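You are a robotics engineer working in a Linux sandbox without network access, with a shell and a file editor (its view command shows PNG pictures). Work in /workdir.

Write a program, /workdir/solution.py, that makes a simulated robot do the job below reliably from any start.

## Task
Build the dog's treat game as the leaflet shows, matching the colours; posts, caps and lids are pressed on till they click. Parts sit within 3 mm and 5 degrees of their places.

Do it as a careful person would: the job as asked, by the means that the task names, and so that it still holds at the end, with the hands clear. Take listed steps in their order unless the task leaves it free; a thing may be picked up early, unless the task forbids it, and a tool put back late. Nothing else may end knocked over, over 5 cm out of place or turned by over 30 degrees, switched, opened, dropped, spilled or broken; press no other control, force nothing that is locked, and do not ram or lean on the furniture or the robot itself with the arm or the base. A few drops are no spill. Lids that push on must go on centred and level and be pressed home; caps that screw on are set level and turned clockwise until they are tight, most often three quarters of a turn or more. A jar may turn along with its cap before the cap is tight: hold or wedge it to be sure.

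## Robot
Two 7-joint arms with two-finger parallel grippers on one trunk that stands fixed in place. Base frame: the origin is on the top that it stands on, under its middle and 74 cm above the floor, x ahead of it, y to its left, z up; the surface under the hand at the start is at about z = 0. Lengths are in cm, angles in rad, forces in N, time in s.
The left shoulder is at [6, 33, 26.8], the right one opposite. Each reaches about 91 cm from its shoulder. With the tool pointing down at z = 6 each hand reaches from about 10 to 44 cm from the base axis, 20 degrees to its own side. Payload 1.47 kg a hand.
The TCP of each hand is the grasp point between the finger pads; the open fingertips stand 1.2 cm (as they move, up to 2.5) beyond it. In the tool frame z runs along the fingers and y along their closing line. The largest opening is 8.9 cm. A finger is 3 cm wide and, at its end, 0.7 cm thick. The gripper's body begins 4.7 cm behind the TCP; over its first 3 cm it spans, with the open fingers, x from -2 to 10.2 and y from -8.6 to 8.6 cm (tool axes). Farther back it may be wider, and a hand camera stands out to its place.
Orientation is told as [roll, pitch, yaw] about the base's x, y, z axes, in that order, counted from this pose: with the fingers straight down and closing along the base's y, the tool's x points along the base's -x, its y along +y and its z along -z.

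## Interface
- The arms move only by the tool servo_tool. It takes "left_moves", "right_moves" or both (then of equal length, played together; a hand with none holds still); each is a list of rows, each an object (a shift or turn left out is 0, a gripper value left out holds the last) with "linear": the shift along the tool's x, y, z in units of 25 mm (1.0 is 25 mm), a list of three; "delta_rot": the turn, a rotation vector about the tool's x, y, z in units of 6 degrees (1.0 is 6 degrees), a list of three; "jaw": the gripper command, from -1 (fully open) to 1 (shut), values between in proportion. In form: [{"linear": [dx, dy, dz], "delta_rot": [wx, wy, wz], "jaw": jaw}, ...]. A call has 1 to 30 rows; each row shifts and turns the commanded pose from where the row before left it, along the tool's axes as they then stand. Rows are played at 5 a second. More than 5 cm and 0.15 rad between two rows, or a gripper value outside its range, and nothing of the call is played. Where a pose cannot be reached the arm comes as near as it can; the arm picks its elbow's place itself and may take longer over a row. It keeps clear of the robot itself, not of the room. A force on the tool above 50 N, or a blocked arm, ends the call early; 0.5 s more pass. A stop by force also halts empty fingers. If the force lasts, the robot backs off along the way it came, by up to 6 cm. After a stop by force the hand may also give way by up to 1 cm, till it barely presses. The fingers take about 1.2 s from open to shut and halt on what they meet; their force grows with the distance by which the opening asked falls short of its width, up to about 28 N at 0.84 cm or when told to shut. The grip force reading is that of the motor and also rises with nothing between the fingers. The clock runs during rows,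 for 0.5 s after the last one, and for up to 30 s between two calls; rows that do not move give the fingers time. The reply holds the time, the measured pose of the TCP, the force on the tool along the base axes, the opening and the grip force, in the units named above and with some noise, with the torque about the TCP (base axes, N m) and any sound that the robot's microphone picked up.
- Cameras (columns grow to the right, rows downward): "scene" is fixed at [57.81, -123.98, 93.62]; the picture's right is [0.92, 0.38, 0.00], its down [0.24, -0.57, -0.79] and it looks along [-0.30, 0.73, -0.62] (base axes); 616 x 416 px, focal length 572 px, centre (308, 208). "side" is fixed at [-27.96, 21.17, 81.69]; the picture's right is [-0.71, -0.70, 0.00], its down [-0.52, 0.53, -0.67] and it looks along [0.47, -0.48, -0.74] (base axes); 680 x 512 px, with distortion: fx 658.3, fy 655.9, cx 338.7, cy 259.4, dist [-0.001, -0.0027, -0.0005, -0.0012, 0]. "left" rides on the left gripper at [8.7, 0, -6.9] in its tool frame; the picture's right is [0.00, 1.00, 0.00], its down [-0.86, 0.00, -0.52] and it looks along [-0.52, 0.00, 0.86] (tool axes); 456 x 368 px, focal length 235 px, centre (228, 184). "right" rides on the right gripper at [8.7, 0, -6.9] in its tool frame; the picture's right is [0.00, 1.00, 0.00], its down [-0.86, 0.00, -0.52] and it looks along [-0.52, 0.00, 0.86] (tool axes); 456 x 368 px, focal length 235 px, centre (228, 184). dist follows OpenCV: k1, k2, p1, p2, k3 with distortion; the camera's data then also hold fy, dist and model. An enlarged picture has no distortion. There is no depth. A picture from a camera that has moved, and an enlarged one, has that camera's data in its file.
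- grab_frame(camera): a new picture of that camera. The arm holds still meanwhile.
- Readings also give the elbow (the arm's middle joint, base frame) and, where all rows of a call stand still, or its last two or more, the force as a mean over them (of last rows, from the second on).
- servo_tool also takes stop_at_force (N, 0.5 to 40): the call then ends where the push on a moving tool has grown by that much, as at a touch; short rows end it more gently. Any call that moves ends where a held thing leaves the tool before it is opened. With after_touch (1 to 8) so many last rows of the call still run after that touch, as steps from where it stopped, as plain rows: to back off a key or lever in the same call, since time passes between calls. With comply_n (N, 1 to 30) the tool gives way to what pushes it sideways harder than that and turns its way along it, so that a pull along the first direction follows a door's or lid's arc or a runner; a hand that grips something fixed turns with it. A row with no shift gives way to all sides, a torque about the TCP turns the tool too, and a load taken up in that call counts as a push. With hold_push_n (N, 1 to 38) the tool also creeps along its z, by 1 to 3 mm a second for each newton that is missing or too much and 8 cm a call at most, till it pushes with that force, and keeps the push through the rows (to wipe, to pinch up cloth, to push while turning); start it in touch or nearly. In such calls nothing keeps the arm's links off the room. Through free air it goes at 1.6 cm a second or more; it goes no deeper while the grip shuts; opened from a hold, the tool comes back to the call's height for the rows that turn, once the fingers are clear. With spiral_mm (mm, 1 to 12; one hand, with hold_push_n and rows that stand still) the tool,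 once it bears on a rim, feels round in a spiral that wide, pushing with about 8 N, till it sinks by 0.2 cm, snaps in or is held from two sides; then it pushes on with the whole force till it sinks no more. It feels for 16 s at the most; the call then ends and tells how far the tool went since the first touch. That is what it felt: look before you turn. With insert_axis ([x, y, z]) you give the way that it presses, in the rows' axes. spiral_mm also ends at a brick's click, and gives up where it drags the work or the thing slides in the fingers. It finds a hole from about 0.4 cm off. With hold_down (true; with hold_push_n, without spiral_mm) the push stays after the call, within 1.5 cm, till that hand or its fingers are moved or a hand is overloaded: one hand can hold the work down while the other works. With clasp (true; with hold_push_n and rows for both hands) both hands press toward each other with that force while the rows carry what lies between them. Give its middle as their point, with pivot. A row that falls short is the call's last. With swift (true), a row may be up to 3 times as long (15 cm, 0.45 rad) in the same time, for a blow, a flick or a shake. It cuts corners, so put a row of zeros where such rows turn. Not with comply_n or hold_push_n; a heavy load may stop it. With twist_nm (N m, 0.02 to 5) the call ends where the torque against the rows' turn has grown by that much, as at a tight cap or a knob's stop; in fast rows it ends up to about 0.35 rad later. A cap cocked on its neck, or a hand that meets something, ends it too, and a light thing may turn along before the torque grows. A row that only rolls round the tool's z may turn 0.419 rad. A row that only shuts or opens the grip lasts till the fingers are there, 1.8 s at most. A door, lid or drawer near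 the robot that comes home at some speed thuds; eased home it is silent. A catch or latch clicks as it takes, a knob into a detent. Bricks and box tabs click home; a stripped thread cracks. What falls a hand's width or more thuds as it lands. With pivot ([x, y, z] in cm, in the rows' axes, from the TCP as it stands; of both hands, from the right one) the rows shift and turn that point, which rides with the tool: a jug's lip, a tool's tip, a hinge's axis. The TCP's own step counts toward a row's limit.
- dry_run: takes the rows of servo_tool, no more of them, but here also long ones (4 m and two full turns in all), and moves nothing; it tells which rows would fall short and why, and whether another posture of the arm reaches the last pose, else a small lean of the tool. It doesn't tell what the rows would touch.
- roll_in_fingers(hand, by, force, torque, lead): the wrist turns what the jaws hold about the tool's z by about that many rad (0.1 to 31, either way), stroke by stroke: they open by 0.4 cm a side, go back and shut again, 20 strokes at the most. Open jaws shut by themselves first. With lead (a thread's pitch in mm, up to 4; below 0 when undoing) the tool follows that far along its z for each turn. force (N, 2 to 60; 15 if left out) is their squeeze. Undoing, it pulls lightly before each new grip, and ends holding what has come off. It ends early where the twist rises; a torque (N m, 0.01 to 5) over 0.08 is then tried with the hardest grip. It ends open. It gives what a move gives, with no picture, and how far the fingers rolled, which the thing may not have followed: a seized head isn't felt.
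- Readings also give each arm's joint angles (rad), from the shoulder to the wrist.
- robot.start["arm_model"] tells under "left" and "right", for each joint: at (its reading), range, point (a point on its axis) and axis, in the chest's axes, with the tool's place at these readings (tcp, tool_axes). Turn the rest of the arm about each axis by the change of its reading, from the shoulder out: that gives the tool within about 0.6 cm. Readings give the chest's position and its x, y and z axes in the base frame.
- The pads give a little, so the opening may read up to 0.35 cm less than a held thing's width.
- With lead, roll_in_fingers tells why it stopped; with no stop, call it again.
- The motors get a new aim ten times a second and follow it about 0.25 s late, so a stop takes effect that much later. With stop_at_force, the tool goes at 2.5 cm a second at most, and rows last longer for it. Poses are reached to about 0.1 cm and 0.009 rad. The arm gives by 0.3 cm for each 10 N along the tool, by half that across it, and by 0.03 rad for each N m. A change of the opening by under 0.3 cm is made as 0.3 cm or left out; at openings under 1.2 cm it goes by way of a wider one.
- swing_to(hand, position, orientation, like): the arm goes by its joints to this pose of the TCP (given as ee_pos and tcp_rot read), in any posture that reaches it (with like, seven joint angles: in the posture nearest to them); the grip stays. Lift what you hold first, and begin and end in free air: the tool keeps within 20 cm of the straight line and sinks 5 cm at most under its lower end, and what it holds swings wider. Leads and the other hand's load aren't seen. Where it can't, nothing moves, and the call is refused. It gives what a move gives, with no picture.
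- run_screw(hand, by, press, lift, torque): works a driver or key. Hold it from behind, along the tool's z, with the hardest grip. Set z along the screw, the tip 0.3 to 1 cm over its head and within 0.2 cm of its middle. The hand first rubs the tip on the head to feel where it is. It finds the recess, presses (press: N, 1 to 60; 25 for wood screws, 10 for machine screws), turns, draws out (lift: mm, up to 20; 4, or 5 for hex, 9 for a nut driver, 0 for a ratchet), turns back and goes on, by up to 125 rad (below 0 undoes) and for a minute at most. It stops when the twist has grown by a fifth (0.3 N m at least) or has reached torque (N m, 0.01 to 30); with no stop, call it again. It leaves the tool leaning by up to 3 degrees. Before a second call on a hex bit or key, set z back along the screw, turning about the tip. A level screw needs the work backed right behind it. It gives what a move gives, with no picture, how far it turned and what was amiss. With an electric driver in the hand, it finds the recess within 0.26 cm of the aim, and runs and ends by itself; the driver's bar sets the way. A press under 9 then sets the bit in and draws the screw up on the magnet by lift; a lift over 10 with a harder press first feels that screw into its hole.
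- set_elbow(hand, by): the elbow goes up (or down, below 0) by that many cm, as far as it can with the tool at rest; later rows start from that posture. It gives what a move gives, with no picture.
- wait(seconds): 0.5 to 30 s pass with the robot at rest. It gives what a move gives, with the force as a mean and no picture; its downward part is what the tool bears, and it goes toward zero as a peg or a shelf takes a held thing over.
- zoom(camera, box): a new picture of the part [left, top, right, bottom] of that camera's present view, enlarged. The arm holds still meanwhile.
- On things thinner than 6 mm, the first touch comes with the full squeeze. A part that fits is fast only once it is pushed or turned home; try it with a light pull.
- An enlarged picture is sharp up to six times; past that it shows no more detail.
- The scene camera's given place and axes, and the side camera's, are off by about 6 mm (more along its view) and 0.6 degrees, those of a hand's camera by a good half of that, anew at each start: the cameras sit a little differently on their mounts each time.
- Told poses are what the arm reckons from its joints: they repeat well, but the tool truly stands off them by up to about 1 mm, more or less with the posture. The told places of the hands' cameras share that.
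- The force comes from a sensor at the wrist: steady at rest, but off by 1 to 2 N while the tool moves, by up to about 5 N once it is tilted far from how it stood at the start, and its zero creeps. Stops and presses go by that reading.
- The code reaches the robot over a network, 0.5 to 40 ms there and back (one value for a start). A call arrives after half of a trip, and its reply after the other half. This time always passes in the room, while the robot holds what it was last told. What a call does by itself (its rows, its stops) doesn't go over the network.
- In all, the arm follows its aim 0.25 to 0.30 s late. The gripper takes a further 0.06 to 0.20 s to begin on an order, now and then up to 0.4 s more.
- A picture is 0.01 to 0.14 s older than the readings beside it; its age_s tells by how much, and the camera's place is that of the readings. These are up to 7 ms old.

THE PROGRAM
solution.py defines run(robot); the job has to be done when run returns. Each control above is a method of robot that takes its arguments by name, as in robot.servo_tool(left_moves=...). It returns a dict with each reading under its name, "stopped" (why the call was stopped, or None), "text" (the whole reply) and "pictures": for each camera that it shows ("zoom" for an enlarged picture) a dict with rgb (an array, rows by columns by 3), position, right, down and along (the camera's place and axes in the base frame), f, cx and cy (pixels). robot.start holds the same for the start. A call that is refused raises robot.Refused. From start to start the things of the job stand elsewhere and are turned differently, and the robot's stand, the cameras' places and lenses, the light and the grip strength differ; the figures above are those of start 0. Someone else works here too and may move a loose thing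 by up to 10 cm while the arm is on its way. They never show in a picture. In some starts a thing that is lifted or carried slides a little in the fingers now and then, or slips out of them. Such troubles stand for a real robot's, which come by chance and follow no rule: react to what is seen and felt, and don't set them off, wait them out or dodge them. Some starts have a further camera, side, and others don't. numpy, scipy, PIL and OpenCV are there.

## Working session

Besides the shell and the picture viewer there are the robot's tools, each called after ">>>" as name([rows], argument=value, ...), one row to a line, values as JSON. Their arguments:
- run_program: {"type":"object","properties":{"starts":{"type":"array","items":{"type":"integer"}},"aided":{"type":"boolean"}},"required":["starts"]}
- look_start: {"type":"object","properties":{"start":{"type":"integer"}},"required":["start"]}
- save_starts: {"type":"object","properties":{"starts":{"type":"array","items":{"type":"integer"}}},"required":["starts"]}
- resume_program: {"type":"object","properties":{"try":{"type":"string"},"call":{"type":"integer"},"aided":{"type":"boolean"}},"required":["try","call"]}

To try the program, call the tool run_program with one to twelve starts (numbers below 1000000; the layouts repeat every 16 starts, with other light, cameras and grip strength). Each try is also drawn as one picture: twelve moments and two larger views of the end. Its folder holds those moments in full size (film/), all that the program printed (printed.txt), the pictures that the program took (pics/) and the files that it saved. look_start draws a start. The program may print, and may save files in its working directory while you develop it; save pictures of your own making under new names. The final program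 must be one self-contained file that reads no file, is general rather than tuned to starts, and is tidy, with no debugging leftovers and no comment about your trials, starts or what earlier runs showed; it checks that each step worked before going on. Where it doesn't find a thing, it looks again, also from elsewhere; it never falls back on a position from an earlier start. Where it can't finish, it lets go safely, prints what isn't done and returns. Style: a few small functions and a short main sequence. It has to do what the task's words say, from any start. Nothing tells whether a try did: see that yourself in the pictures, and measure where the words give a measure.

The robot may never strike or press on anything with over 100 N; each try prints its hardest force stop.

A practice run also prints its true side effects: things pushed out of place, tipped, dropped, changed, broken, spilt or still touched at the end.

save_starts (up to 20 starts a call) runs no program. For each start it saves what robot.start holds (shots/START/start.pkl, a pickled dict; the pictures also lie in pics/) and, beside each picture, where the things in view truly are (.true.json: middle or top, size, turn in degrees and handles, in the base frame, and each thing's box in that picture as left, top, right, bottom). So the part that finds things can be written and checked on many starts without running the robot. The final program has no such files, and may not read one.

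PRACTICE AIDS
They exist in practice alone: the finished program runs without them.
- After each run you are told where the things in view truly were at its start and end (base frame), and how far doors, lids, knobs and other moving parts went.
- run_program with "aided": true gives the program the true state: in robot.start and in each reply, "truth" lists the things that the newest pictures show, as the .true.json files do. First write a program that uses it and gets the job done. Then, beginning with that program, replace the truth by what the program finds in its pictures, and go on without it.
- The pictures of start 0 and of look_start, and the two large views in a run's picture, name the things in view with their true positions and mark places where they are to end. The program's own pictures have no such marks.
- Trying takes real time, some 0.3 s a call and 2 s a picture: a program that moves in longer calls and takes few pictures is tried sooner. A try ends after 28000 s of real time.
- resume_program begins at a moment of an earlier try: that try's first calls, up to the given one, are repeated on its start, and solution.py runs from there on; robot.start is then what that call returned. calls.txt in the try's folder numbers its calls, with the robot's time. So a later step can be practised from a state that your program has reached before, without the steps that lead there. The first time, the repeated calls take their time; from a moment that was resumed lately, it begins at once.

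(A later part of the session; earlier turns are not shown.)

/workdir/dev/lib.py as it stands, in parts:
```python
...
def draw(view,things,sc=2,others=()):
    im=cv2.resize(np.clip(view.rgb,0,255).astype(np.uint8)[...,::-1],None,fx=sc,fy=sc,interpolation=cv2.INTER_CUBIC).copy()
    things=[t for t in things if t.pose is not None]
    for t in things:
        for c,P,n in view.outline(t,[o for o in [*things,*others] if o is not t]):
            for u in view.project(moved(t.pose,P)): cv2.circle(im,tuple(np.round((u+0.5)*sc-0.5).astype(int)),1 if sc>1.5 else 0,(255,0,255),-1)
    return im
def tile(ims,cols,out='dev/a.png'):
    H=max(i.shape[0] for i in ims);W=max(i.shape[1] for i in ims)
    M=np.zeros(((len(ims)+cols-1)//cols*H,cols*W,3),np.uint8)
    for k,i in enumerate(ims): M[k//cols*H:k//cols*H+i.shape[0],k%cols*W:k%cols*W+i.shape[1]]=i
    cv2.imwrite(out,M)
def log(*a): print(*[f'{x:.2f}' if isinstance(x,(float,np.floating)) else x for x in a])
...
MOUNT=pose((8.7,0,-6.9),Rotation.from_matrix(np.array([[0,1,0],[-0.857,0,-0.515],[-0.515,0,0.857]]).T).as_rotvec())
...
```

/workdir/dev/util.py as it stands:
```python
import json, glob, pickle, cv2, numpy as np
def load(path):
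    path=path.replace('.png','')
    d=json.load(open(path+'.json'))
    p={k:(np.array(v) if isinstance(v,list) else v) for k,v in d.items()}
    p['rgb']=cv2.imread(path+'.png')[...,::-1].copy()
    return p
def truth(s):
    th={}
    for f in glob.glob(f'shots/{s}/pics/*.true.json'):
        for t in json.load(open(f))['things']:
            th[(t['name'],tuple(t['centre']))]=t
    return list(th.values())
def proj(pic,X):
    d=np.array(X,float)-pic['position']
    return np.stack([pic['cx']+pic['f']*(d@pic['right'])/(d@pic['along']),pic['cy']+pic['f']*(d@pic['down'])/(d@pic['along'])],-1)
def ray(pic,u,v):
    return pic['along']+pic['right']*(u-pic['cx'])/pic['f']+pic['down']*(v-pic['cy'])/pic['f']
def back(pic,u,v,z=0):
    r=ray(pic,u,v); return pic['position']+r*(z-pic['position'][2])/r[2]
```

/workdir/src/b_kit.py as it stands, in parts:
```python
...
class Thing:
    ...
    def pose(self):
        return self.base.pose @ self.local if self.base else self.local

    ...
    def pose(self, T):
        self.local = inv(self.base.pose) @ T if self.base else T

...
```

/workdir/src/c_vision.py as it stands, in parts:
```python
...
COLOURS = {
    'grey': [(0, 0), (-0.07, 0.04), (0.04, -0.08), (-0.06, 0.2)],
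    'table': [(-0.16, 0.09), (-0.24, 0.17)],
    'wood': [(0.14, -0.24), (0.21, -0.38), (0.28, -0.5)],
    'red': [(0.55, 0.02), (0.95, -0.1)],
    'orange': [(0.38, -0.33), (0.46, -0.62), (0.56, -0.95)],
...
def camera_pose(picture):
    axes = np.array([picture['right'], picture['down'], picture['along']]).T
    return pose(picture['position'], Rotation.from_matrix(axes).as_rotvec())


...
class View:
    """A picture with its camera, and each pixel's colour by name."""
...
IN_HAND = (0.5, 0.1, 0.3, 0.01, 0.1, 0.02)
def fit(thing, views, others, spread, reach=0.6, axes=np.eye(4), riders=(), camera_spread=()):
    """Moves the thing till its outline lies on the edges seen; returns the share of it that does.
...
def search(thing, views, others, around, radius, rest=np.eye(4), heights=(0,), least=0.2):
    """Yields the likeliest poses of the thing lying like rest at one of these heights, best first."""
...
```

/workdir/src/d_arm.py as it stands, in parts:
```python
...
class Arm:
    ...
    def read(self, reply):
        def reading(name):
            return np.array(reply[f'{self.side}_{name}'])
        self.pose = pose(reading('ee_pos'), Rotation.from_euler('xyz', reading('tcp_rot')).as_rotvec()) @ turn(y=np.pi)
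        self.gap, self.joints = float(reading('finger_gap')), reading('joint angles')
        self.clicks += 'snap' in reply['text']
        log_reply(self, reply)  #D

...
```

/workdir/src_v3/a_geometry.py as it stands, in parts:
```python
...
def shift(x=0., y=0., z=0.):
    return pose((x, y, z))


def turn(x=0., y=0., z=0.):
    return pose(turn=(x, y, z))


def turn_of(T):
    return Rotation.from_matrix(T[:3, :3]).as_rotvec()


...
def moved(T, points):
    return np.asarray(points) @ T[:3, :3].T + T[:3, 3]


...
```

```bash
cd /workdir && cp -r src src_v4 && ls runs | tail -20 && grep -h -B3 -A0 "^lowered" runs/020_*/log.txt runs/024_*/log.txt | head -5; for d in runs/020_* runs/024_*; do awk '/^=====/{p=$0} /^lowered/{print p, $0}' $d/log.txt; done | grep post | sed 's/=====//' | awk '{print}' | head -80
```

```text
019_start7
020_start50
020_start51
020_start54
020_start55
020_start58
020_start60
020_start61
020_start62
021_start51
022_start51
023_start55
024_start67
024_start68
024_start69
024_start71
024_start72
024_start73
024_start74
024_start77
over [ 0.71 -0.71  0.  ] [-1.13  1.91  3.64] [ 4.66  4.22 -0.14]
dipped [ 0.71 -0.71  0.  ] [-1.2   1.32 -3.96] [ 4.66  4.22 -0.14]
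righted [ 0.71 -0.71  0.  ] [ 0.74 -0.78 -4.06] [ 0.29  0.12 -0.4 ]
lowered [ 0.71 -0.71  0.  ] [  0.28  -0.85 -17.  ] [-0.12  0.29 -0.06]
--
 red post lowered [ 0.71 -0.71  0.  ] [  0.28  -0.85 -17.  ] [-0.12  0.29 -0.06]
 yellow post lowered [ 0.71 -0.71  0.  ] [  1.02   0.23 -17.49] [ 0.43 -0.15  0.13]
 blue post lowered [0.71 0.71 0.  ] [  0.45   0.45 -17.41] [-0.36 -0.07  0.04]
 red post lowered [-0.71  0.71  0.  ] [ -0.28   0.17 -17.51] [-0.03  0.08  0.34]
 yellow post lowered [ 0.71 -0.71  0.  ] [  0.6   -0.51 -17.91] [-0.36  0.01  0.08]
 blue post lowered [ 0.71 -0.71  0.  ] [ -0.01  -0.07 -16.95] [-0.44 -0.2   0.1 ]
 red post lowered [ 0.71 -0.71  0.  ] [  0.76  -0.95 -17.51] [-0.12 -0.24 -0.13]
 yellow post lowered [ 0.71 -0.71  0.  ] [  0.53   0.58 -18.47] [ 0.58 -0.26 -0.27]
 blue post lowered [0.71 0.71 0.  ] [  1.17   0.48 -18.11] [-0.25 -0.72  0.07]
 red post lowered [ 0.71 -0.71  0.  ] [  0.82  -0.19 -18.25] [ 0.03 -0.01 -0.03]
 yellow post lowered [ 0.71 -0.71  0.  ] [  0.61  -0.35 -17.63] [ 0.54  0.22 -0.05]
 blue post lowered [ 0.71 -0.71  0.  ] [  0.44  -0.82 -17.89] [ 0.04 -0.39 -0.61]
 red post lowered [ 0.71 -0.71  0.  ] [  0.76  -0.6  -17.65] [ 0.22 -0.3   0.2 ]
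 yellow post lowered [ 0.71 -0.71  0.  ] [ -0.1   -0.05 -19.42] [ 0.21 -0.03 -0.23]
 blue post lowered [-0.71 -0.71  0.  ] [ -0.63  -0.89 -17.66] [0.25 0.3  0.11]
 red post lowered [ 0.71 -0.71  0.  ] [  0.71  -0.7  -17.41] [ 0.11 -0.17 -0.2 ]
 yellow post lowered [ 0.71 -0.71  0.  ] [  0.1   -0.43 -17.74] [ 0.25 -0.14 -0.02]
 blue post lowered [0.71 0.71 0.  ] [  0.75   0.07 -18.35] [-0.52 -0.46 -0.1 ]
 red post lowered [ 0.71 -0.71  0.  ] [  0.77  -0.57 -17.24] [-0.1   0.13  0.06]
 yellow post lowered [ 0.71 -0.71  0.  ] [  1.62  -0.42 -18.21] [ 0.02 -0.22 -0.03]
 blue post lowered [ 0.71 -0.71  0.  ] [  0.84  -0.19 -17.75] [ 0.35 -0.38 -0.22]
 red post lowered [ 0.71 -0.71  0.  ] [  0.5   -1.01 -17.78] [-0.1   0.05  0.04]
 yellow post lowered [ 0.71 -0.71  0.  ] [  1.32  -1.34 -17.52] [ 0.11 -0.21  0.03]
 blue post lowered [0.71 0.71 0.  ] [ -0.24   0.82 -17.55] [-0.    0.1   0.04]
 red post lowered [-0.71  0.71  0.  ] [  0.03   0.35 -17.24] [0.18 0.02 0.09]
 yellow post lowered [-0.71  0.71  0.  ] [ -0.28   0.24 -17.57] [0.25 0.1  0.21]
 blue post lowered [ 0.71 -0.71  0.  ] [ -0.88  -0.53 -17.42] [-0.1   0.21 -0.05]
 red post lowered [ 0.71 -0.71  0.  ] [  0.88  -0.23 -18.28] [-0.03 -0.14  0.24]
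 yellow post lowered [ 0.71 -0.71  0.  ] [ -0.26  -0.46 -17.39] [-0.01 -0.   -0.1 ]
 blue post lowered [0.71 0.71 0.  ] [  0.21   0.48 -17.72] [-0.16  0.24 -0.16]
 red post lowered [ 0.71 -0.71  0.  ] [  0.38  -0.31 -17.62] [0.01 0.22 0.14]
 yellow post lowered [0.71 0.71 0.  ] [ -0.59   0.79 -13.86] [ 0.48 -0.02 -0.09]
 blue post lowered [-0.71 -0.71  0.  ] [  0.38   0.06 -17.61] [ 0.54 -0.07  0.17]
 red post lowered [-0.71  0.71  0.  ] [ -0.66   0.24 -15.28] [-0.26  0.31  0.23]
 yellow post lowered [ 0.71 -0.71  0.  ] [  0.6   -1.78 -17.27] [-0.25  0.14 -0.09]
 blue post lowered [-0.71  0.71  0.  ] [  0.37  -0.02 -14.51] [ 0.07 -0.1  -0.08]
 red post lowered [-0.71  0.71  0.  ] [ -0.78   0.06 -17.56] [-0.39  0.47 -0.09]
 yellow post lowered [ 0.71 -0.71  0.  ] [ -0.29  -0.4  -13.22] [0.06 0.25 0.08]
 blue post lowered [0.71 0.71 0.  ] [ -0.61   0.81 -17.49] [ 0.21  0.11 -0.34]
 red post lowered [0.71 0.71 0.  ] [ -1.05   0.4  -17.49] [0.22 0.01 0.19]
 yellow post lowered [-0.71 -0.71  0.  ] [  0.56   0.29 -17.64] [-0.04 -0.14  0.02]
 blue post lowered [0.71 0.71 0.  ] [  0.17   1.01 -17.45] [0.37 0.32 0.58]
 red post lowered [ 0.71 -0.71  0.  ] [  0.63  -1.05 -17.18] [-0.23  0.07 -0.08]
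 yellow post lowered [ 0.71 -0.71  0.  ] [-1.23  0.13 -8.81] [ 0.55  0.14 -0.23]
 yellow post lowered [-0.71 -0.71  0.  ] [ 0.61 -0.41 -9.03] [ 0.13 -0.11  0.14]
 yellow post lowered [-0.71  0.71  0.  ] [ -0.31   0.07 -17.14] [-0.23  0.04 -0.09]
 blue post lowered [0.71 0.71 0.  ] [  0.33   0.31 -17.8 ] [-0.12 -0.1  -0.04]
 red post lowered [ 0.71 -0.71  0.  ] [  0.54  -1.43 -17.34] [-0.31 -0.01 -0.04]
 yellow post lowered [-0.71  0.71  0.  ] [ -0.55   1.11 -17.16] [-0.12  0.09  0.01]
 blue post lowered [ 0.71 -0.71  0.  ] [  1.09  -0.6  -17.48] [-0.09 -0.38 -0.11]
```

```bash
cd /workdir && awk '/===== yellow post/{c++} c==1' runs/024_start74/log.txt | head -70
```

```text
===== yellow post
plan yellow post right 0.11 True [35.88  1.5  11.47  0.67  0.    0.  ] [24.22  0.46 12.36 -0.3  -0.   -0.  ]
   search yellow post 0.62
find yellow post 0.95 [8.69 2.78 6.09]
   search blue post 0.51
find blue post 0.88 [12.52 -3.23  6.04]
   search red cap 0.62
find red cap 0.89 [15.86  6.05  0.97]
   search yellow cap 0.57
find yellow cap 0.92 [24.36  4.4   1.03]
   search blue cap 0.61
find blue cap 0.95 [20.03 -1.76  1.02]
   search orange lid 0.57
find orange lid 0.98 [26.48 14.17  0.86]
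   search orange lid 0.62
find orange lid 1.00 [43.5  -1.01  0.87]
orient yellow post [-0.05  0.23  0.   -0.01]
fit#9 t=149.2 yellow post 0.92 [8.7  2.76 6.05] 123.10
plan yellow post right -9.59 True [35.88  1.5  11.5   0.65  0.    0.  ] [24.22  0.46 12.37  1.27  0.   -0.  ]
last look 0.95 0.04
carry 28.60
orient yellow post [ 0.21  0.03 -0.02  0.  ]
fit#10 t=168.5 yellow post 0.80 [ 27.6  -22.69  19.85] 96.54 [-0.51 -0.02 12.27][-0.1   2.04 -2.04] [-0.15  0.02 11.41][-0.08  0.55  0.22]
fit#11 t=168.5 board 0.98 [ 23.82 -22.93   1.53] -80.93
fit#12 t=168.5 board 0.00 [ 23.82 -22.94   1.53] -80.91
over [ 0.71 -0.71  0.  ] [-0.13  1.73  5.69] [4.42 4.18 0.16]
dipped [ 0.71 -0.71  0.  ] [-3.12  1.72 -4.28] [4.5  4.99 0.24]
righted [ 0.71 -0.71  0.  ] [ 2.59 -0.74 -4.34] [ 0.12 -0.5   0.27]
lowered [ 0.71 -0.71  0.  ] [-1.23  0.13 -8.81] [ 0.55  0.14 -0.23]
orient yellow post [ 0.2   0.03 -0.02  0.  ]
fit#13 t=189.8 yellow post 0.75 [ 27.62 -22.67  19.89] 95.51 [-0.44 -0.07 12.27][ 0.14  1.82 -3.35] [-0.51 -0.02 12.27][-0.1   2.04 -2.04]
fit#14 t=189.8 board 0.98 [ 23.82 -22.93   1.53] -80.91
fit#15 t=189.8 board 0.00 [ 23.82 -22.93   1.53] -80.90
over [-0.71 -0.71  0.  ] [3.02 2.64 5.02] [ 4.49 -4.41 -0.13]
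dipped [-0.71 -0.71  0.  ] [ 2.99  3.06 -3.77] [ 4.49 -4.41 -0.13]
righted [-0.71 -0.71  0.  ] [-2.66 -0.56 -4.5 ] [0.34 0.19 0.15]
lowered [-0.71 -0.71  0.  ] [ 0.61 -0.41 -9.03] [ 0.13 -0.11  0.14]
pressed 22 -1.76 0
pressed 32 -1.74 0
pressed 40 -1.88 0
fit#16 t=218.6 board 0.89 [ 23.82 -22.91   1.51] -80.87
fit#17 t=218.6 yellow post 0.31 [ 27.42 -22.58   6.93] 104.56
TROUBLE 1 t=218.6 yellow post it does not sit in its place
fit#18 t=231.4 board 0.73 [ 23.79 -22.95   1.52] -80.80
   search yellow post 0.31
   search yellow post 0.52
   search yellow post 0.33
   search yellow post 0.69
orient yellow post [ 0.03  0.38 -0.01 -0.11]
fit#19 t=245.7 yellow post 0.90 [ 28.59 -27.34   4.12] 53.65 [ 26.92 -21.58   3.92][ 80.19 -57.55  80.25]
    truth yellow post [-0.11 -0.04 -0.08] 90 88
error yellow post [-5.1  -0.04 -2.75] [  5.42 -90.03   5.43]
```

```bash
cd /workdir && cat dev/mont.py; python3 - <<'E'
import cv2,numpy as np
d='runs/024_start74/'
ims=[cv2.imread(d+f'fit{n:03d}.jpg') for n in (9,10,12,13,15,17)]
ims=[cv2.resize(i,(600,484)) for i in ims]
cv2.imwrite('dev/m.png',np.vstack([np.hstack(ims[:3]),np.hstack(ims[3:])]))
E
awk '$1>="t=149" && $1<"t=220" && length($1)==7' runs/024_start74/moves.txt | cut -c1-260
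```

```text
import cv2,sys,numpy as np
# usage: mont.py out cols scale files...
out,cols,sc=sys.argv[1],int(sys.argv[2]),float(sys.argv[3])
ims=[]
for f in sys.argv[4:]:
    i=cv2.imread(f)
    i=cv2.resize(i,None,fx=sc,fy=sc,interpolation=cv2.INTER_CUBIC if sc>1 else cv2.INTER_AREA)
    cv2.putText(i,f.split('/')[-1][:-4],(3,14),0,0.5,(0,255,255),1)
    ims.append(i)
H=max(i.shape[0] for i in ims);W=max(i.shape[1] for i in ims)
rows=(len(ims)+cols-1)//cols
M=np.zeros((rows*H,cols*W,3),np.uint8)
for k,i in enumerate(ims):
    M[k//cols*H:k//cols*H+i.shape[0],k%cols*W:k%cols*W+i.shape[1]]=i
cv2.imwrite(out,M)
t=149.2 right p=[8.55, 2.83, 20.53] F=[0.1, -0.2, -0.2] gap=5.02 q=[0.935, -0.4, 0.522, 2.449, 0.222, 1.058, -0.859] el=[-0.4, -37.29, 55.6]  []
t=151.2 right p=[8.55, 2.83, 20.52] F=[0.1, -0.1, -0.1] gap=5.02 q=[0.935, -0.4, 0.522, 2.449, 0.222, 1.058, -0.859] el=[-0.4, -37.29, 55.6]  []
t=151.9 right p=[8.7, 2.78, 20.51] F=[0.5, -0.2, -0.2] gap=5.02 q=[0.932, -0.403, 0.518, 2.454, 0.23, 1.054, -0.845] el=[-0.5, -37.3, 55.48]  []
t=154.4 right p=[8.67, 2.79, 15.49] F=[0.3, 0.0, 0.0] gap=5.02 q=[0.927, -0.321, 0.557, 2.543, 0.222, 0.885, -0.827] el=[0.82, -35.3, 55.98]  []
t=155.6 right p=[8.69, 2.79, 15.52] F=[0.4, 0.3, 0.1] gap=5.02 q=[0.927, -0.323, 0.557, 2.543, 0.223, 0.885, -0.827] el=[0.7, -35.41, 56.0]  []
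t=158.0 right p=[8.68, 2.83, 11.45] F=[0.1, -0.2, -0.1] gap=5.02 q=[0.909, -0.222, 0.593, 2.595, 0.188, 0.74, -0.794] el=[2.3, -32.9, 56.31]  []
t=159.8 right p=[8.67, 2.83, 11.46] F=[0.3, -0.2, 0.0] gap=3.0 q=[0.909, -0.222, 0.593, 2.597, 0.188, 0.738, -0.794] el=[2.3, -33.01, 56.32]  []
t=161.5 right p=[8.69, 2.81, 14.56] F=[0.2, 0.1, -0.9] gap=3.0 q=[0.923, -0.3, 0.565, 2.557, 0.216, 0.852, -0.82] el=[1.08, -34.79, 56.09]  []
t=162.4 right p=[8.69, 2.8, 14.53] F=[0.2, 0.1, -0.8] gap=3.0 q=[0.923, -0.298, 0.565, 2.557, 0.216, 0.85, -0.82] el=[1.08, -34.79, 56.09]  []
t=167.3 right p=[27.6, -22.45, 26.11] F=[0.4, 0.0, -1.0] gap=3.0 q=[0.574, -0.862, -0.091, 2.627, -0.066, 1.372, -1.192] el=[-9.6, -43.6, 49.79]  []
t=168.5 right p=[27.59, -22.42, 26.12] F=[0.4, -0.1, -0.9] gap=3.0 q=[0.574, -0.862, -0.091, 2.627, -0.066, 1.374, -1.192] el=[-9.61, -43.61, 49.91]  []
t=171.3 right p=[28.58, -21.31, 17.2] F=[0.2, -0.2, -0.9] gap=3.0 q=[0.599, -0.658, -0.101, 2.761, -0.086, 1.114, -1.206] el=[-5.09, -41.2, 53.22]  []
t=172.6 right p=[28.41, -21.22, 15.73] F=[0.7, -0.3, -1.2] gap=3.0 q=[0.6, -0.628, -0.106, 2.786, -0.08, 1.07, -1.208] el=[-4.4, -40.79, 53.58]  []
t=175.4 right p=[28.45, -21.34, 14.74] F=[0.3, -0.3, -0.8] gap=3.0 q=[0.597, -0.604, -0.101, 2.801, -0.091, 1.037, -1.201] el=[-3.91, -40.38, 53.9]  []
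t=179.7 right p=[27.86, -22.06, 14.57] F=[0.4, -0.2, -0.9] gap=3.0 q=[0.578, -0.757, -0.159, 2.911, -0.08, 0.974, -1.264] el=[-7.29, -42.6, 51.57]  []
t=182.1 right p=[27.89, -22.29, 14.15] F=[0.0, -0.6, 0.6] gap=3.0 q=[0.572, -0.74, -0.157, 2.913, -0.086, 0.965, -1.257] el=[-6.98, -42.3, 51.88] stopped in row 9 (right hand): the force on the tool changed by as much as was asked; the commanded pose now lies 
t=184.2 right p=[27.6, -22.51, 26.15] F=[0.5, -0.3, -0.8] gap=3.0 q=[0.571, -0.867, -0.089, 2.63, -0.066, 1.37, -1.199] el=[-9.71, -43.59, 49.7]  []
t=188.7 right p=[27.6, -22.45, 26.17] F=[0.4, -0.3, -1.0] gap=3.0 q=[0.571, -0.867, -0.087, 2.63, -0.065, 1.37, -1.199] el=[-9.71, -43.59, 49.7]  []
t=189.8 right p=[27.6, -22.45, 26.17] F=[0.3, -0.3, -1.0] gap=3.0 q=[0.571, -0.867, -0.087, 2.63, -0.065, 1.37, -1.199] el=[-9.71, -43.59, 49.7]  []
t=192.6 right p=[28.49, -22.75, 17.16] F=[0.3, -0.2, -0.9] gap=3.0 q=[0.583, -0.733, -0.248, 2.805, -0.045, 1.103, -1.361] el=[-6.5, -42.79, 52.01]  []
t=193.8 right p=[28.58, -22.76, 15.68] F=[0.3, -0.1, -1.0] gap=3.0 q=[0.583, -0.705, -0.257, 2.833, -0.049, 1.047, -1.368] el=[-5.89, -42.5, 52.4]  []
t=196.3 right p=[28.54, -22.77, 14.8] F=[0.3, -0.4, -0.8] gap=3.0 q=[0.583, -0.691, -0.26, 2.852, -0.051, 1.014, -1.372] el=[-5.6, -42.3, 52.6]  []
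t=201.1 right p=[27.94, -22.44, 14.57] F=[0.3, -0.3, -1.0] gap=3.0 q=[0.576, -0.757, -0.161, 2.909, -0.099, 0.981, -1.278] el=[-7.3, -42.6, 51.59]  []
t=203.4 right p=[27.84, -22.19, 14.12] F=[-0.7, -0.4, 0.5] gap=3.0 q=[0.581, -0.754, -0.159, 2.923, -0.094, 0.958, -1.272] el=[-7.19, -42.61, 51.68] stopped in row 9 (right hand): the force on the tool changed by as much as was asked; the commanded pose now li
t=204.4 right p=[27.84, -22.19, 14.11] F=[0.2, -0.3, -0.2] gap=4.19 q=[0.581, -0.754, -0.159, 2.923, -0.094, 0.958, -1.272] el=[-7.19, -42.61, 51.68]  []
t=206.1 right p=[27.74, -22.37, 22.67] F=[0.2, -0.3, -0.1] gap=4.19 q=[0.588, -0.864, -0.131, 2.726, -0.073, 1.264, -1.269] el=[-9.27, -43.99, 49.8]  []
t=207.5 right p=[27.74, -22.37, 22.66] F=[0.1, -0.4, -0.1] gap=1.32 q=[0.588, -0.862, -0.133, 2.726, -0.073, 1.264, -1.269] el=[-9.27, -43.99, 49.8]  []
t=210.2 right p=[27.85, -22.3, 17.29] F=[-0.1, -0.3, -0.6] gap=1.32 q=[0.567, -0.799, -0.108, 2.85, -0.089, 1.087, -1.203] el=[-8.39, -42.81, 51.0]  []
t=214.6 right p=[27.86, -22.2, 13.63] F=[0.1, -0.5, -0.1] gap=1.32 q=[0.564, -0.731, -0.113, 2.927, -0.098, 0.941, -1.192] el=[-6.91, -41.89, 52.1]  []
t=215.3 right p=[27.87, -22.2, 13.65] F=[0.2, -0.4, -0.1] gap=1.32 q=[0.564, -0.731, -0.113, 2.927, -0.098, 0.942, -1.192] el=[-6.99, -41.89, 52.09]  []
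t=216.1 right p=[27.75, -22.21, 13.51] F=[0.1, -0.5, -0.3] gap=1.32 q=[0.565, -0.726, -0.11, 2.925, -0.098, 0.944, -1.189] el=[-6.79, -41.79, 52.21]  []
t=217.4 right p=[27.79, -22.22, 21.45] F=[0.4, -0.2, -0.2] gap=1.32 q=[0.571, -0.838, -0.099, 2.747, -0.072, 1.229, -1.192] el=[-9.1, -43.31, 50.28]  []
t=218.6 right p=[27.8, -22.22, 21.43] F=[0.2, -0.4, -0.2] gap=1.32 q=[0.571, -0.836, -0.101, 2.747, -0.072, 1.229, -1.194] el=[-9.1, -43.31, 50.28]  []
```

View /workdir/dev/m.png

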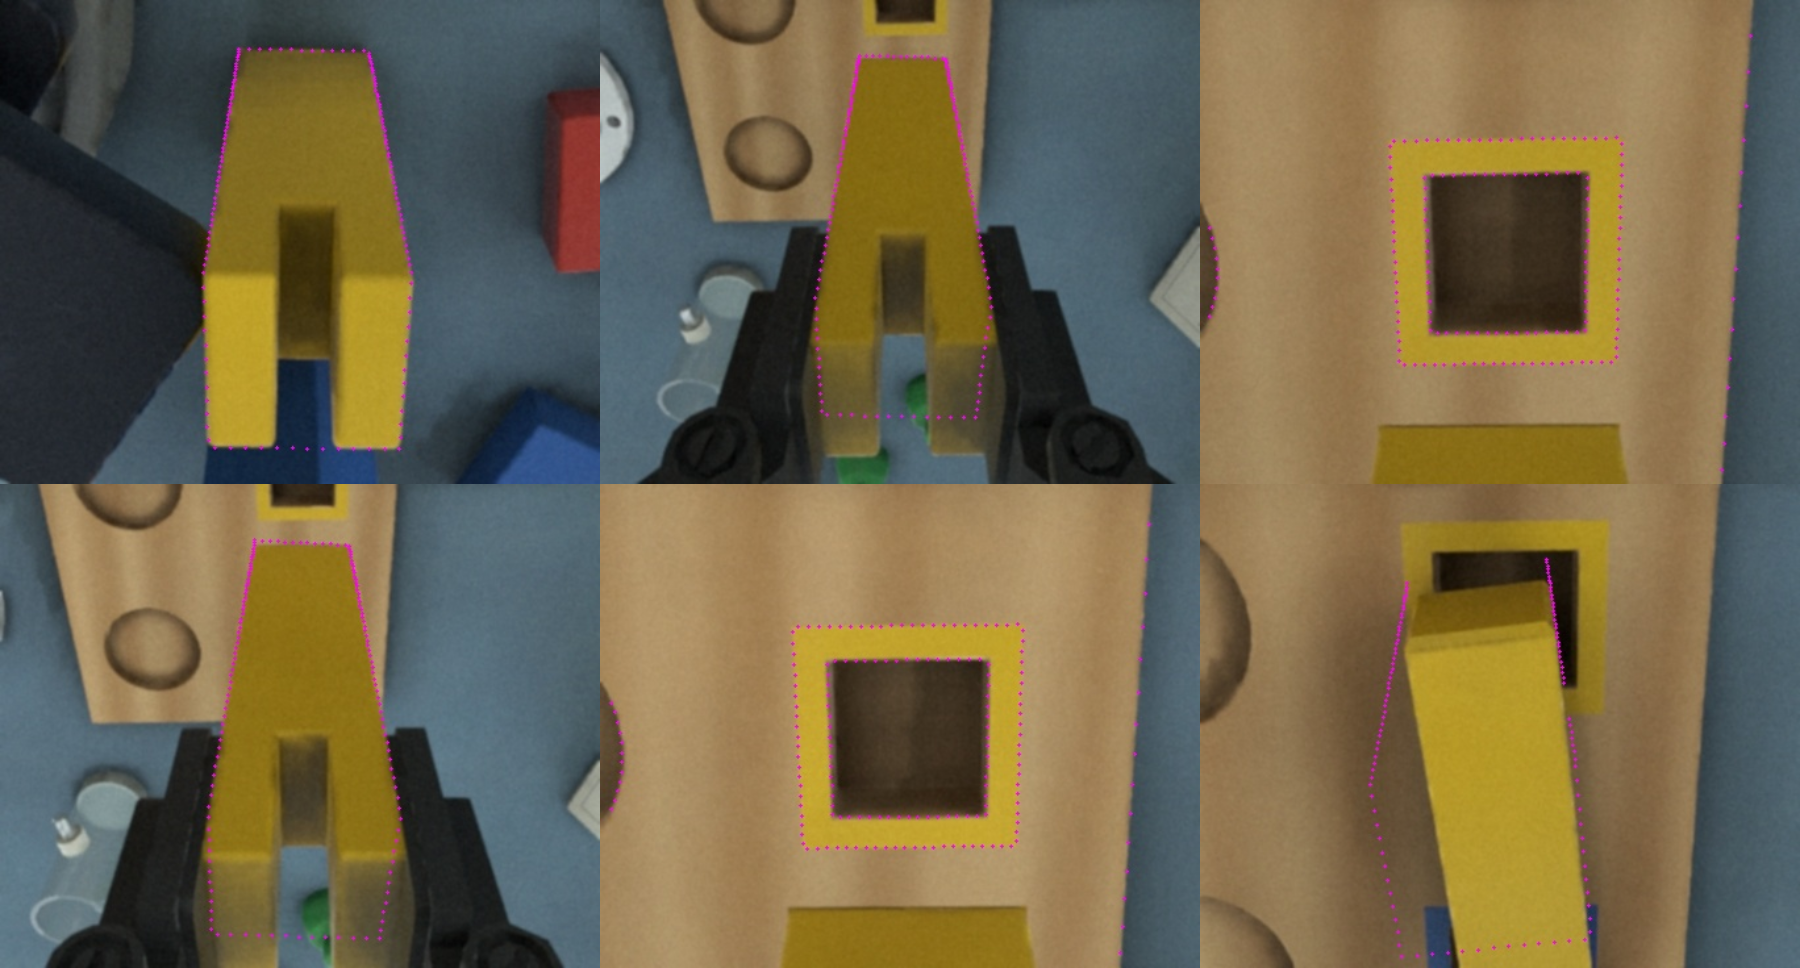

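```bash
cd /workdir && cat dev/lib.py; ls runs/024_start74/pics | sed -n 1,60p | tr '\n' ' '; grep -n "mount" runs/024_start74/log.txt; cat runs/024_start74/pics/$(ls runs/024_start74/pics | grep json | sed -n 30p); grep -n "zoom\|grab" runs/024_start74/calls.txt | sed -n 20,40p | cut -c1-200
```

```text
import sys,os,glob,json,time
sys.path.insert(0,'/workdir/dev')
from util import load, truth
exec(''.join(open(f).read() for f in sorted(glob.glob('/workdir/src/*.py'))))
np.set_printoptions(precision=2,suppress=True,linewidth=160)
def yaw_of(T): return np.degrees(np.arctan2(T[1,0],T[0,0]))
def draw(view,things,sc=2,others=()):
    im=cv2.resize(np.clip(view.rgb,0,255).astype(np.uint8)[...,::-1],None,fx=sc,fy=sc,interpolation=cv2.INTER_CUBIC).copy()
    things=[t for t in things if t.pose is not None]
    for t in things:
        for c,P,n in view.outline(t,[o for o in [*things,*others] if o is not t]):
            for u in view.project(moved(t.pose,P)): cv2.circle(im,tuple(np.round((u+0.5)*sc-0.5).astype(int)),1 if sc>1.5 else 0,(255,0,255),-1)
    return im
def tile(ims,cols,out='dev/a.png'):
    H=max(i.shape[0] for i in ims);W=max(i.shape[1] for i in ims)
    M=np.zeros(((len(ims)+cols-1)//cols*H,cols*W,3),np.uint8)
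    for k,i in enumerate(ims): M[k//cols*H:k//cols*H+i.shape[0],k%cols*W:k%cols*W+i.shape[1]]=i
    cv2.imwrite(out,M)
def log(*a): print(*[f'{x:.2f}' if isinstance(x,(float,np.floating)) else x for x in a])
def load_bench(f):
    import pickle
    d=pickle.load(open(f,'rb')); b=object.__new__(Bench); b.board,b.parts=Thing('board','wood'),parts_in_order(); b.board.pose=d['board']
    for p,(T,base,c) in zip(b.parts,d['parts']):
        p.base=b.board if base else None; p.clicked=c
        if T is not None: p.pose=T
    b.arms=[]
    for a in d['arms']:
        x=object.__new__(Arm); vars(x).update(a); b.arms.append(x)
    b.arm=b.arms[1]; b.overviews=[]
    for v in d['views']:
        x=object.__new__(View); vars(x).update(v); x.arm={'left':b.arms[0],'right':b.arms[1],None:None}[v['side']]
        x.free=np.float32(np.unpackbits(v['free'])[:np.prod(v['size'])].reshape(v['size'][::-1])); b.overviews.append(x)
    return b,(b.parts[d['part']] if d['part'] is not None else None),d['truth']
MOUNT=pose((8.7,0,-6.9),Rotation.from_matrix(np.array([[0,1,0],[-0.857,0,-0.515],[-0.515,0,0.857]]).T).as_rotvec())
def load_view(b,f,gap=0.,wide=None):
    p=load(f); w=load(wide) if wide else p
    arm=b.arms[0 if 'left' in (wide or f) else 1]; arm.pose=camera_pose(w)@inv(MOUNT); arm.gap=gap
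    return View(p,arm)
000_left.json 000_left.png 000_right.json 000_right.png 000_scene.json 000_scene.png 000_side.json 000_side.png 011_left.json 011_left.png 017_right.json 017_right.png 018_scene.json 018_scene.png 019_side.json 019_side.png 024_right.json 024_right.png 028_right.json 028_right.png 033_right.json 033_right.png 038_right.json 038_right.png 039_zoom.json 039_zoom.png 043_right.json 043_right.png 044_zoom.json 044_zoom.png 048_right.json 048_right.png 049_zoom.json 049_zoom.png 053_right.json 053_right.png 054_zoom.json 054_zoom.png 059_right.json 059_right.png 060_zoom.json 060_zoom.png 067_right.json 067_right.png 068_zoom.json 068_zoom.png 075_right.json 075_right.png 084_right.json 084_right.png 085_zoom.json 085_zoom.png 086_zoom.json 086_zoom.png 1005_left.json 1005_left.png 1009_left.json 1009_left.png 1012_left.json 1012_left.png 4:mount [ 0.01 -0.03  0.05] [-0.11  0.02  0.34]
212:mount [-0.03  0.06  0.16] [ 0.14 -0.22 -0.22]
{"position": [20.86, -19.46, 46.13], "right": [-0.9629, -0.2686, 0.0254], "down": [-0.2661, 0.961, 0.0759], "along": [-0.0448, 0.0663, -0.9968], "f": 234.7, "cx": 228.0, "cy": 184.0, "age_s": 0.03}61:61 102.2 s grab_frame
68:68 114.4 s grab_frame
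69:69 114.5 s zoom
70:70 114.7 s zoom
83:83 140.9 s grab_frame
84:84 141.2 s zoom
91:91 149.3 s grab_frame
92:92 150.2 s zoom
98:98 155.6 s grab_frame
105:105 168.5 s grab_frame
106:106 168.6 s zoom
107:107 168.9 s zoom
116:116 189.9 s grab_frame
117:117 190.0 s zoom
118:118 190.3 s zoom
133:133 218.6 s grab_frame
134:134 218.8 s zoom
142:142 231.4 s grab_frame
145:145 235.3 s grab_frame
148:148 240.3 s grab_frame
149:149 240.3 s zoom
```

```bash
cd /workdir && cat > dev/t13.py <<'E'
exec(open('/workdir/dev/lib.py').read())
import re,pickle
def cases(run):
    pics=sorted([f for f in glob.glob(run+'/pics/*.png') if not os.path.basename(f).startswith('000_')],key=lambda f:int(os.path.basename(f).split('_')[0]))
    calls=[l.split() for l in open(run+'/calls.txt') if 'grab_frame' in l or l.strip().endswith('zoom')]
    if len(calls)!=len(pics): print('mismatch',run,len(calls),len(pics)); return
    mounts={}; L=open(run+'/log.txt').read().split('\n'); side=None; mount={}
    moves=[(float(l.split()[0][2:]),l.split()[1],float(re.search(r'gap=(\S+)',l)[1])) for l in open(run+'/moves.txt')]
    last=None
    for i,l in enumerate(L):
        m=re.match(r'fit#\d+ t=(\S+)',l)
        if m: t=float(m[1]); side=[x for x in moves if x[0]<=t][-1][1]; gap=[x for x in moves if x[0]<=t][-1][2]
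        if l.startswith('mount'):
            v=[float(x) for x in re.findall(r'-?\d+\.\d*',l)]; mount[side]=pose(v[:3],np.radians(v[3:]))
        m=re.match(r'fit#(\d+) t=(\S+) (.*?) (\d\.\d\d) \[.*?\] \S+ \[(.*?)\]\[(.*?)\] \[(.*?)\]\[(.*?)\]$',l)
        if m:
            k=min((j for j,c in enumerate(calls) if c[3]=='grab_frame'),key=lambda j:abs(float(calls[j][1])-t))
            V=[np.array([float(x) for x in m[j].split()]) for j in (5,6,7,8)]
            mk=lambda p,r: pose(p,turn_of(turn(x=np.pi)@turn(*np.radians(r))))
            low=next((x for x in L[i:i+14] if x.startswith('lowered')),None)
            yield dict(run=run,n=int(m[1]),name=m[3],share=float(m[4]),got=mk(V[0],V[1]),prior=mk(V[2],V[3]),wide=pics[k],zoom=pics[k+1],gap=gap,mount=mount.get(side,np.eye(4)),side=side,
                low=low and float(re.findall(r'\[(.*?)\]',low)[1].split()[2]))
if __name__=='__main__':
    C=[c for run in sorted(glob.glob('runs/01[6-9]_*')+glob.glob('runs/02*')) if os.path.exists(run+'/log.txt') for c in cases(run)]
    pickle.dump(C,open('dev/inhand.pkl','wb')); print(len(C))
    for c in C:
        d=(inv(c['prior'])@c['got']); P=Thing(c['name'].split()[-1],'red')
        e=moved(c['got'],P.middle)-moved(c['prior'],P.middle)
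        if norm(e)>0.35 or c['share']<0.6: print(c['run'][5:],c['n'],c['name'],c['share'],e,np.degrees(turn_of(d)),c['low'])
E
python3 dev/t13.py
```

```text
312
017_start0 4 red post 0.95 [-0.04  0.    0.41] [0.03 0.36 0.13] -17.68
018_start10 62 tube 0.26 [0.24 0.06 0.27] [ 0.46  3.08 -0.33] None
018_start12 134 orange lid 0.73 [ 0.09 -0.   -0.36] [-0.85  2.23 -0.2 ] -4.91
018_start13 41 tube 0.24 [0.07 0.07 0.61] [-1.36  3.19  1.86] None
018_start14 87 blue cap 0.85 [-0.03 -0.05  0.44] [-0.09 -2.17 -0.44] -10.76
018_start7 98 green cup 0.88 [-0.18 -0.07  0.31] [-1.53 -2.09 -0.46] -9.57
018_start7 103 green cup 0.85 [0.01 0.02 0.54] [-1.   -3.04 -0.44] -9.53
020_start62 64 green cup 0.99 [ 0.05 -0.03  0.59] [ 0.86  0.68 -0.32] -9.75
020_start62 77 green cup 0.78 [ 0.28 -0.05  0.73] [-3.45 -3.94 -0.86] -7.97
024_start68 82 red cap 0.75 [ 0.19  0.02 -0.3 ] [ 4.1   0.18 -0.71] 2.98
024_start69 83 yellow cap 0.98 [ 0.03 -0.01  0.5 ] [-1.03  0.02 -0.12] -11.38
024_start71 78 blue cap 0.93 [-0.   -0.02  0.43] [ 1.34 -0.07  0.66] -4.92
024_start71 81 blue cap 0.89 [-0.01 -0.01  0.53] [-1.05 -0.08 -0.01] -10.38
024_start72 19 blue post 0.77 [0.04 0.04 0.38] [-0.37 -0.1  -0.25] -17.49
024_start72 58 yellow cap 0.98 [-0.14 -0.03  0.47] [-0.12 -0.89 -0.37] -11.28
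024_start72 81 orange lid 0.82 [ 0.12 -0.04 -0.42] [-0.36  0.02  0.56] -8.49
024_start74 10 yellow post 0.8 [-0.2  -0.04  0.86] [-0.01  1.49 -2.26] -8.81
```

```bash
cd /workdir && cat > dev/t14.py <<'E'
exec(open('/workdir/dev/lib.py').read())
import pickle
C=pickle.load(open('dev/inhand.pkl','rb'))
def setup(c):
    arm=object.__new__(Arm); arm.mount_error=c['mount']; arm.gap=c['gap']; arm.pose=camera_pose(load(c['wide']))@inv(MOUNT)
    v=View(load(c['zoom']),arm); w=c['name'].split()
    part=Thing(w[-1],w[0] if len(w)>1 else 'pale'); part.pose=arm.pose@c['prior']
    return arm,v,part
if __name__=='__main__':
    c=next(c for c in C if c['run'].endswith('024_start74') and c['n']==10)
    arm,v,part=setup(c); p0=part.pose; ims=[]
    for way in (0,0.8,1.6):
        part.pose=shift(z=-way)@p0; ims.append(draw(v,[part],1))
        s=fit(part,[v],[],IN_HAND,axes=arm.pose); print(way,s,(inv(arm.pose)@part.pose)[:3,3],np.degrees(turn_of(inv(p0)@part.pose))); ims.append(draw(v,[part],1))
    pal=np.array([(128,128,128),(120,90,60),(90,140,190),(0,0,255),(0,128,255),(0,255,255),(0,200,0),(255,0,0)],np.uint8)
    ims.append(pal[np.argmax([v.maps[k] for k in COLOURS],0)]); ims.append(np.uint8(v.clear[...,None]*v.rgb[...,::-1]))
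    tile(ims,4,'dev/m.png')
E
python3 dev/t14.py
```

```text
0 0.84 [-0.13  0.   11.58] [ 0.14 -0.45  0.82]
0.8 0.7986577181208053 [-0.26 -0.03 11.95] [ 0.12  0.4  -0.93]
1.6 0.8053691275167785 [-0.38 -0.06 12.29] [ 0.08  1.17 -2.27]
```

View /workdir/dev/m.png

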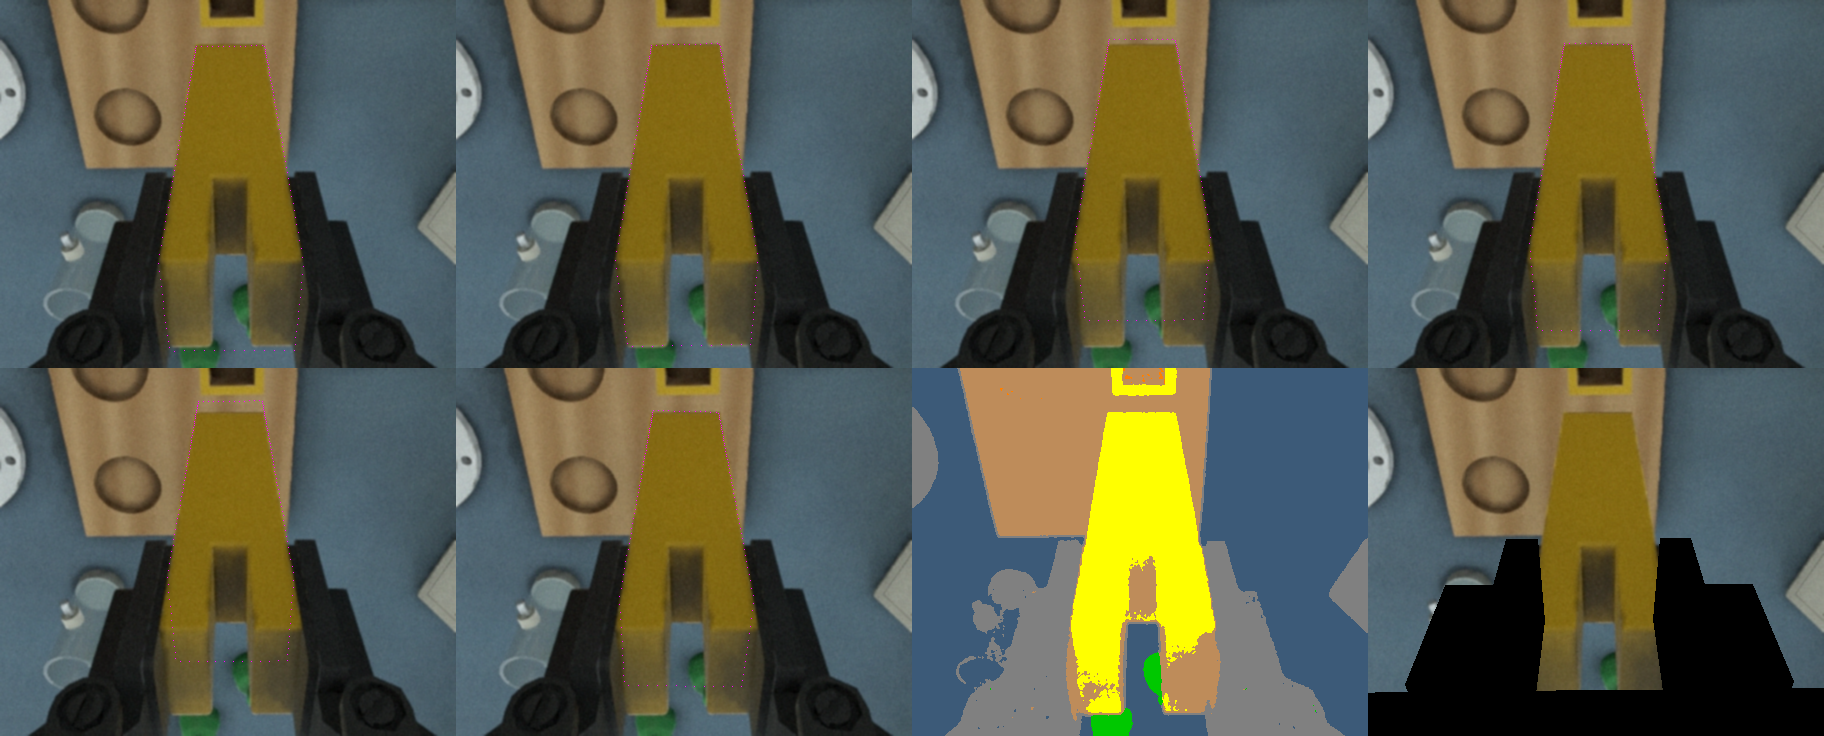

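```bash
cd /workdir && cat > dev/t15.py <<'E'
exec(open('/workdir/dev/t14.py').read().split("if __name__")[0])
from multiprocessing import Pool
def one(c):
    arm,v,part=setup(c); p0=part.pose; out={}
    for name,spread in (('old',IN_HAND),('new',(0.5,0.1,0.3,0.01,0.1,0.006))):
        R=[]
        for way in np.arange(0, part.height - part.kind.grip, 0.8):
            part.pose=shift(z=-way)@p0
            s=fit(part,[v],[],spread,axes=arm.pose); R.append((s,inv(arm.pose)@part.pose))
        out[name]=R
    return out
if __name__=='__main__':
    with Pool(2) as p: O=p.map(one,C)
    pickle.dump(O,open('dev/inhand_o.pkl','wb'))
E
OMP_NUM_THREADS=1 timeout 550 python3 dev/t15.py; cat > dev/t16.py <<'E'
exec(open('/workdir/dev/t14.py').read().split("if __name__")[0])
O=pickle.load(open('dev/inhand_o.pkl','rb'))
for kind in ('post','tube','cap','lid','cup'):
    P=Thing(kind,'red'); foot=lambda T: T[:3,3]
    sel=[(c,o) for c,o in zip(C,O) if c['name'].endswith(kind)]
    print(kind,len(sel),'low',np.percentile([c['low'] for c,o in sel if c['low']],[0,5,25,50,75,95,100]))
    for key in ('old','new'):
        for margin in (0,0.05,0.1):
            E=[];S=[];big=[]
            for c,o in sel:
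                i=int(np.argmax([s+margin*(k==0) for k,(s,T) in enumerate(o[key])])); s,T=o[key][i]
                e=foot(T)-foot(c['got']); E.append(e); S.append(s)
                if norm(e)>0.25: big.append((c['run'][5:],c['n'],np.round(e,2).tolist(),c['low']))
            print('  ',key,margin,np.std(E,0),np.percentile(S,[0,5,50]),big[:4])
E
python3 dev/t16.py
```

```text
post 83 low [-19.42 -18.34 -17.74 -17.51 -17.34 -14.59  -8.81]
   old 0 [0.05 0.03 0.11] [0.81 0.85 0.91] [('018_start10', 4, [0.28, 0.01, -0.55], -17.35), ('024_start74', 10, [0.38, 0.02, -0.69], -8.81), ('024_start74', 13, [0.19, -0.02, -0.38], -9.03)]
   old 0.05 [0.05 0.03 0.11] [0.8  0.84 0.91] [('018_start10', 4, [0.28, 0.01, -0.55], -17.35), ('024_start74', 10, [0.38, 0.02, -0.69], -8.81), ('024_start74', 13, [0.19, -0.02, -0.38], -9.03)]
   old 0.1 [0.05 0.03 0.11] [0.8  0.84 0.91] [('018_start10', 4, [0.28, 0.01, -0.55], -17.35), ('024_start74', 10, [0.38, 0.02, -0.69], -8.81), ('024_start74', 13, [0.19, -0.02, -0.38], -9.03)]
   new 0 [0.05 0.03 0.11] [0.81 0.85 0.92] [('018_start10', 4, [0.3, 0.01, -0.59], -17.35), ('024_start74', 10, [0.38, 0.01, -0.67], -8.81), ('024_start74', 13, [0.18, -0.01, -0.34], -9.03)]
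   new 0.05 [0.05 0.03 0.11] [0.8  0.85 0.92] [('018_start10', 4, [0.3, 0.01, -0.59], -17.35), ('024_start74', 10, [0.38, 0.01, -0.67], -8.81), ('024_start74', 13, [0.18, -0.01, -0.34], -9.03)]
   new 0.1 [0.05 0.03 0.11] [0.8  0.85 0.92] [('018_start10', 4, [0.3, 0.01, -0.59], -17.35), ('024_start74', 10, [0.38, 0.01, -0.67], -8.81), ('024_start74', 13, [0.18, -0.01, -0.34], -9.03)]
tube 51 low [-26.24 -26.16 -26.   -25.91 -25.71  -8.01   2.33]
   old 0 [0.09 0.03 0.23] [0.67 0.69 0.76] [('018_start10', 62, [-0.42, -0.02, 1.27], None), ('018_start13', 41, [-0.28, -0.04, 1.12], None)]
   old 0.05 [0.09 0.03 0.23] [0.66 0.69 0.76] [('018_start10', 62, [-0.42, -0.02, 1.27], None), ('018_start13', 41, [-0.28, -0.04, 1.12], None)]
   old 0.1 [0.09 0.03 0.23] [0.66 0.69 0.76] [('018_start10', 62, [-0.42, -0.02, 1.27], None), ('018_start13', 41, [-0.28, -0.04, 1.12], None)]
   new 0 [0.09 0.03 0.23] [0.63 0.65 0.75] [('018_start10', 62, [-0.42, -0.02, 1.26], None), ('018_start13', 41, [-0.28, -0.04, 1.12], None)]
   new 0.05 [0.09 0.03 0.23] [0.63 0.65 0.75] [('018_start10', 62, [-0.42, -0.02, 1.26], None), ('018_start13', 41, [-0.28, -0.04, 1.12], None)]
   new 0.1 [0.09 0.03 0.23] [0.63 0.65 0.75] [('018_start10', 62, [-0.42, -0.02, 1.26], None), ('018_start13', 41, [-0.28, -0.04, 1.12], None)]
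cap 73 low [-11.87 -11.53 -11.2  -10.71  -9.59   0.45   3.54]
   old 0 [0.03 0.03 0.02] [0.65 0.69 0.92] []
   old 0.05 [0.03 0.03 0.02] [0.65 0.68 0.91] []
   old 0.1 [0.03 0.03 0.02] [0.65 0.68 0.91] []
   new 0 [0.03 0.03 0.02] [0.65 0.69 0.92] []
   new 0.05 [0.03 0.03 0.02] [0.65 0.69 0.92] []
   new 0.1 [0.03 0.03 0.02] [0.65 0.69 0.92] []
lid 48 low [-9.81 -9.44 -8.97 -8.62 -8.22 -2.01  0.8 ]
   old 0 [0.03 0.03 0.02] [0.76 0.79 0.85] []
   old 0.05 [0.03 0.03 0.02] [0.76 0.78 0.85] []
   old 0.1 [0.03 0.03 0.02] [0.73 0.78 0.85] []
   new 0 [0.03 0.03 0.02] [0.76 0.79 0.85] []
   new 0.05 [0.03 0.03 0.02] [0.72 0.79 0.85] []
   new 0.1 [0.03 0.03 0.02] [0.72 0.79 0.85] []
cup 57 low [-11.41 -10.31  -9.92  -9.29  -8.02  -1.6   -0.38]
   old 0 [0.03 0.03 0.03] [0.7  0.78 0.92] []
   old 0.05 [0.03 0.03 0.03] [0.7  0.78 0.92] []
   old 0.1 [0.03 0.03 0.03] [0.7  0.78 0.92] []
   new 0 [0.04 0.03 0.03] [0.71 0.79 0.92] []
   new 0.05 [0.03 0.03 0.03] [0.71 0.79 0.92] []
   new 0.1 [0.03 0.03 0.03] [0.71 0.79 0.92] []
```

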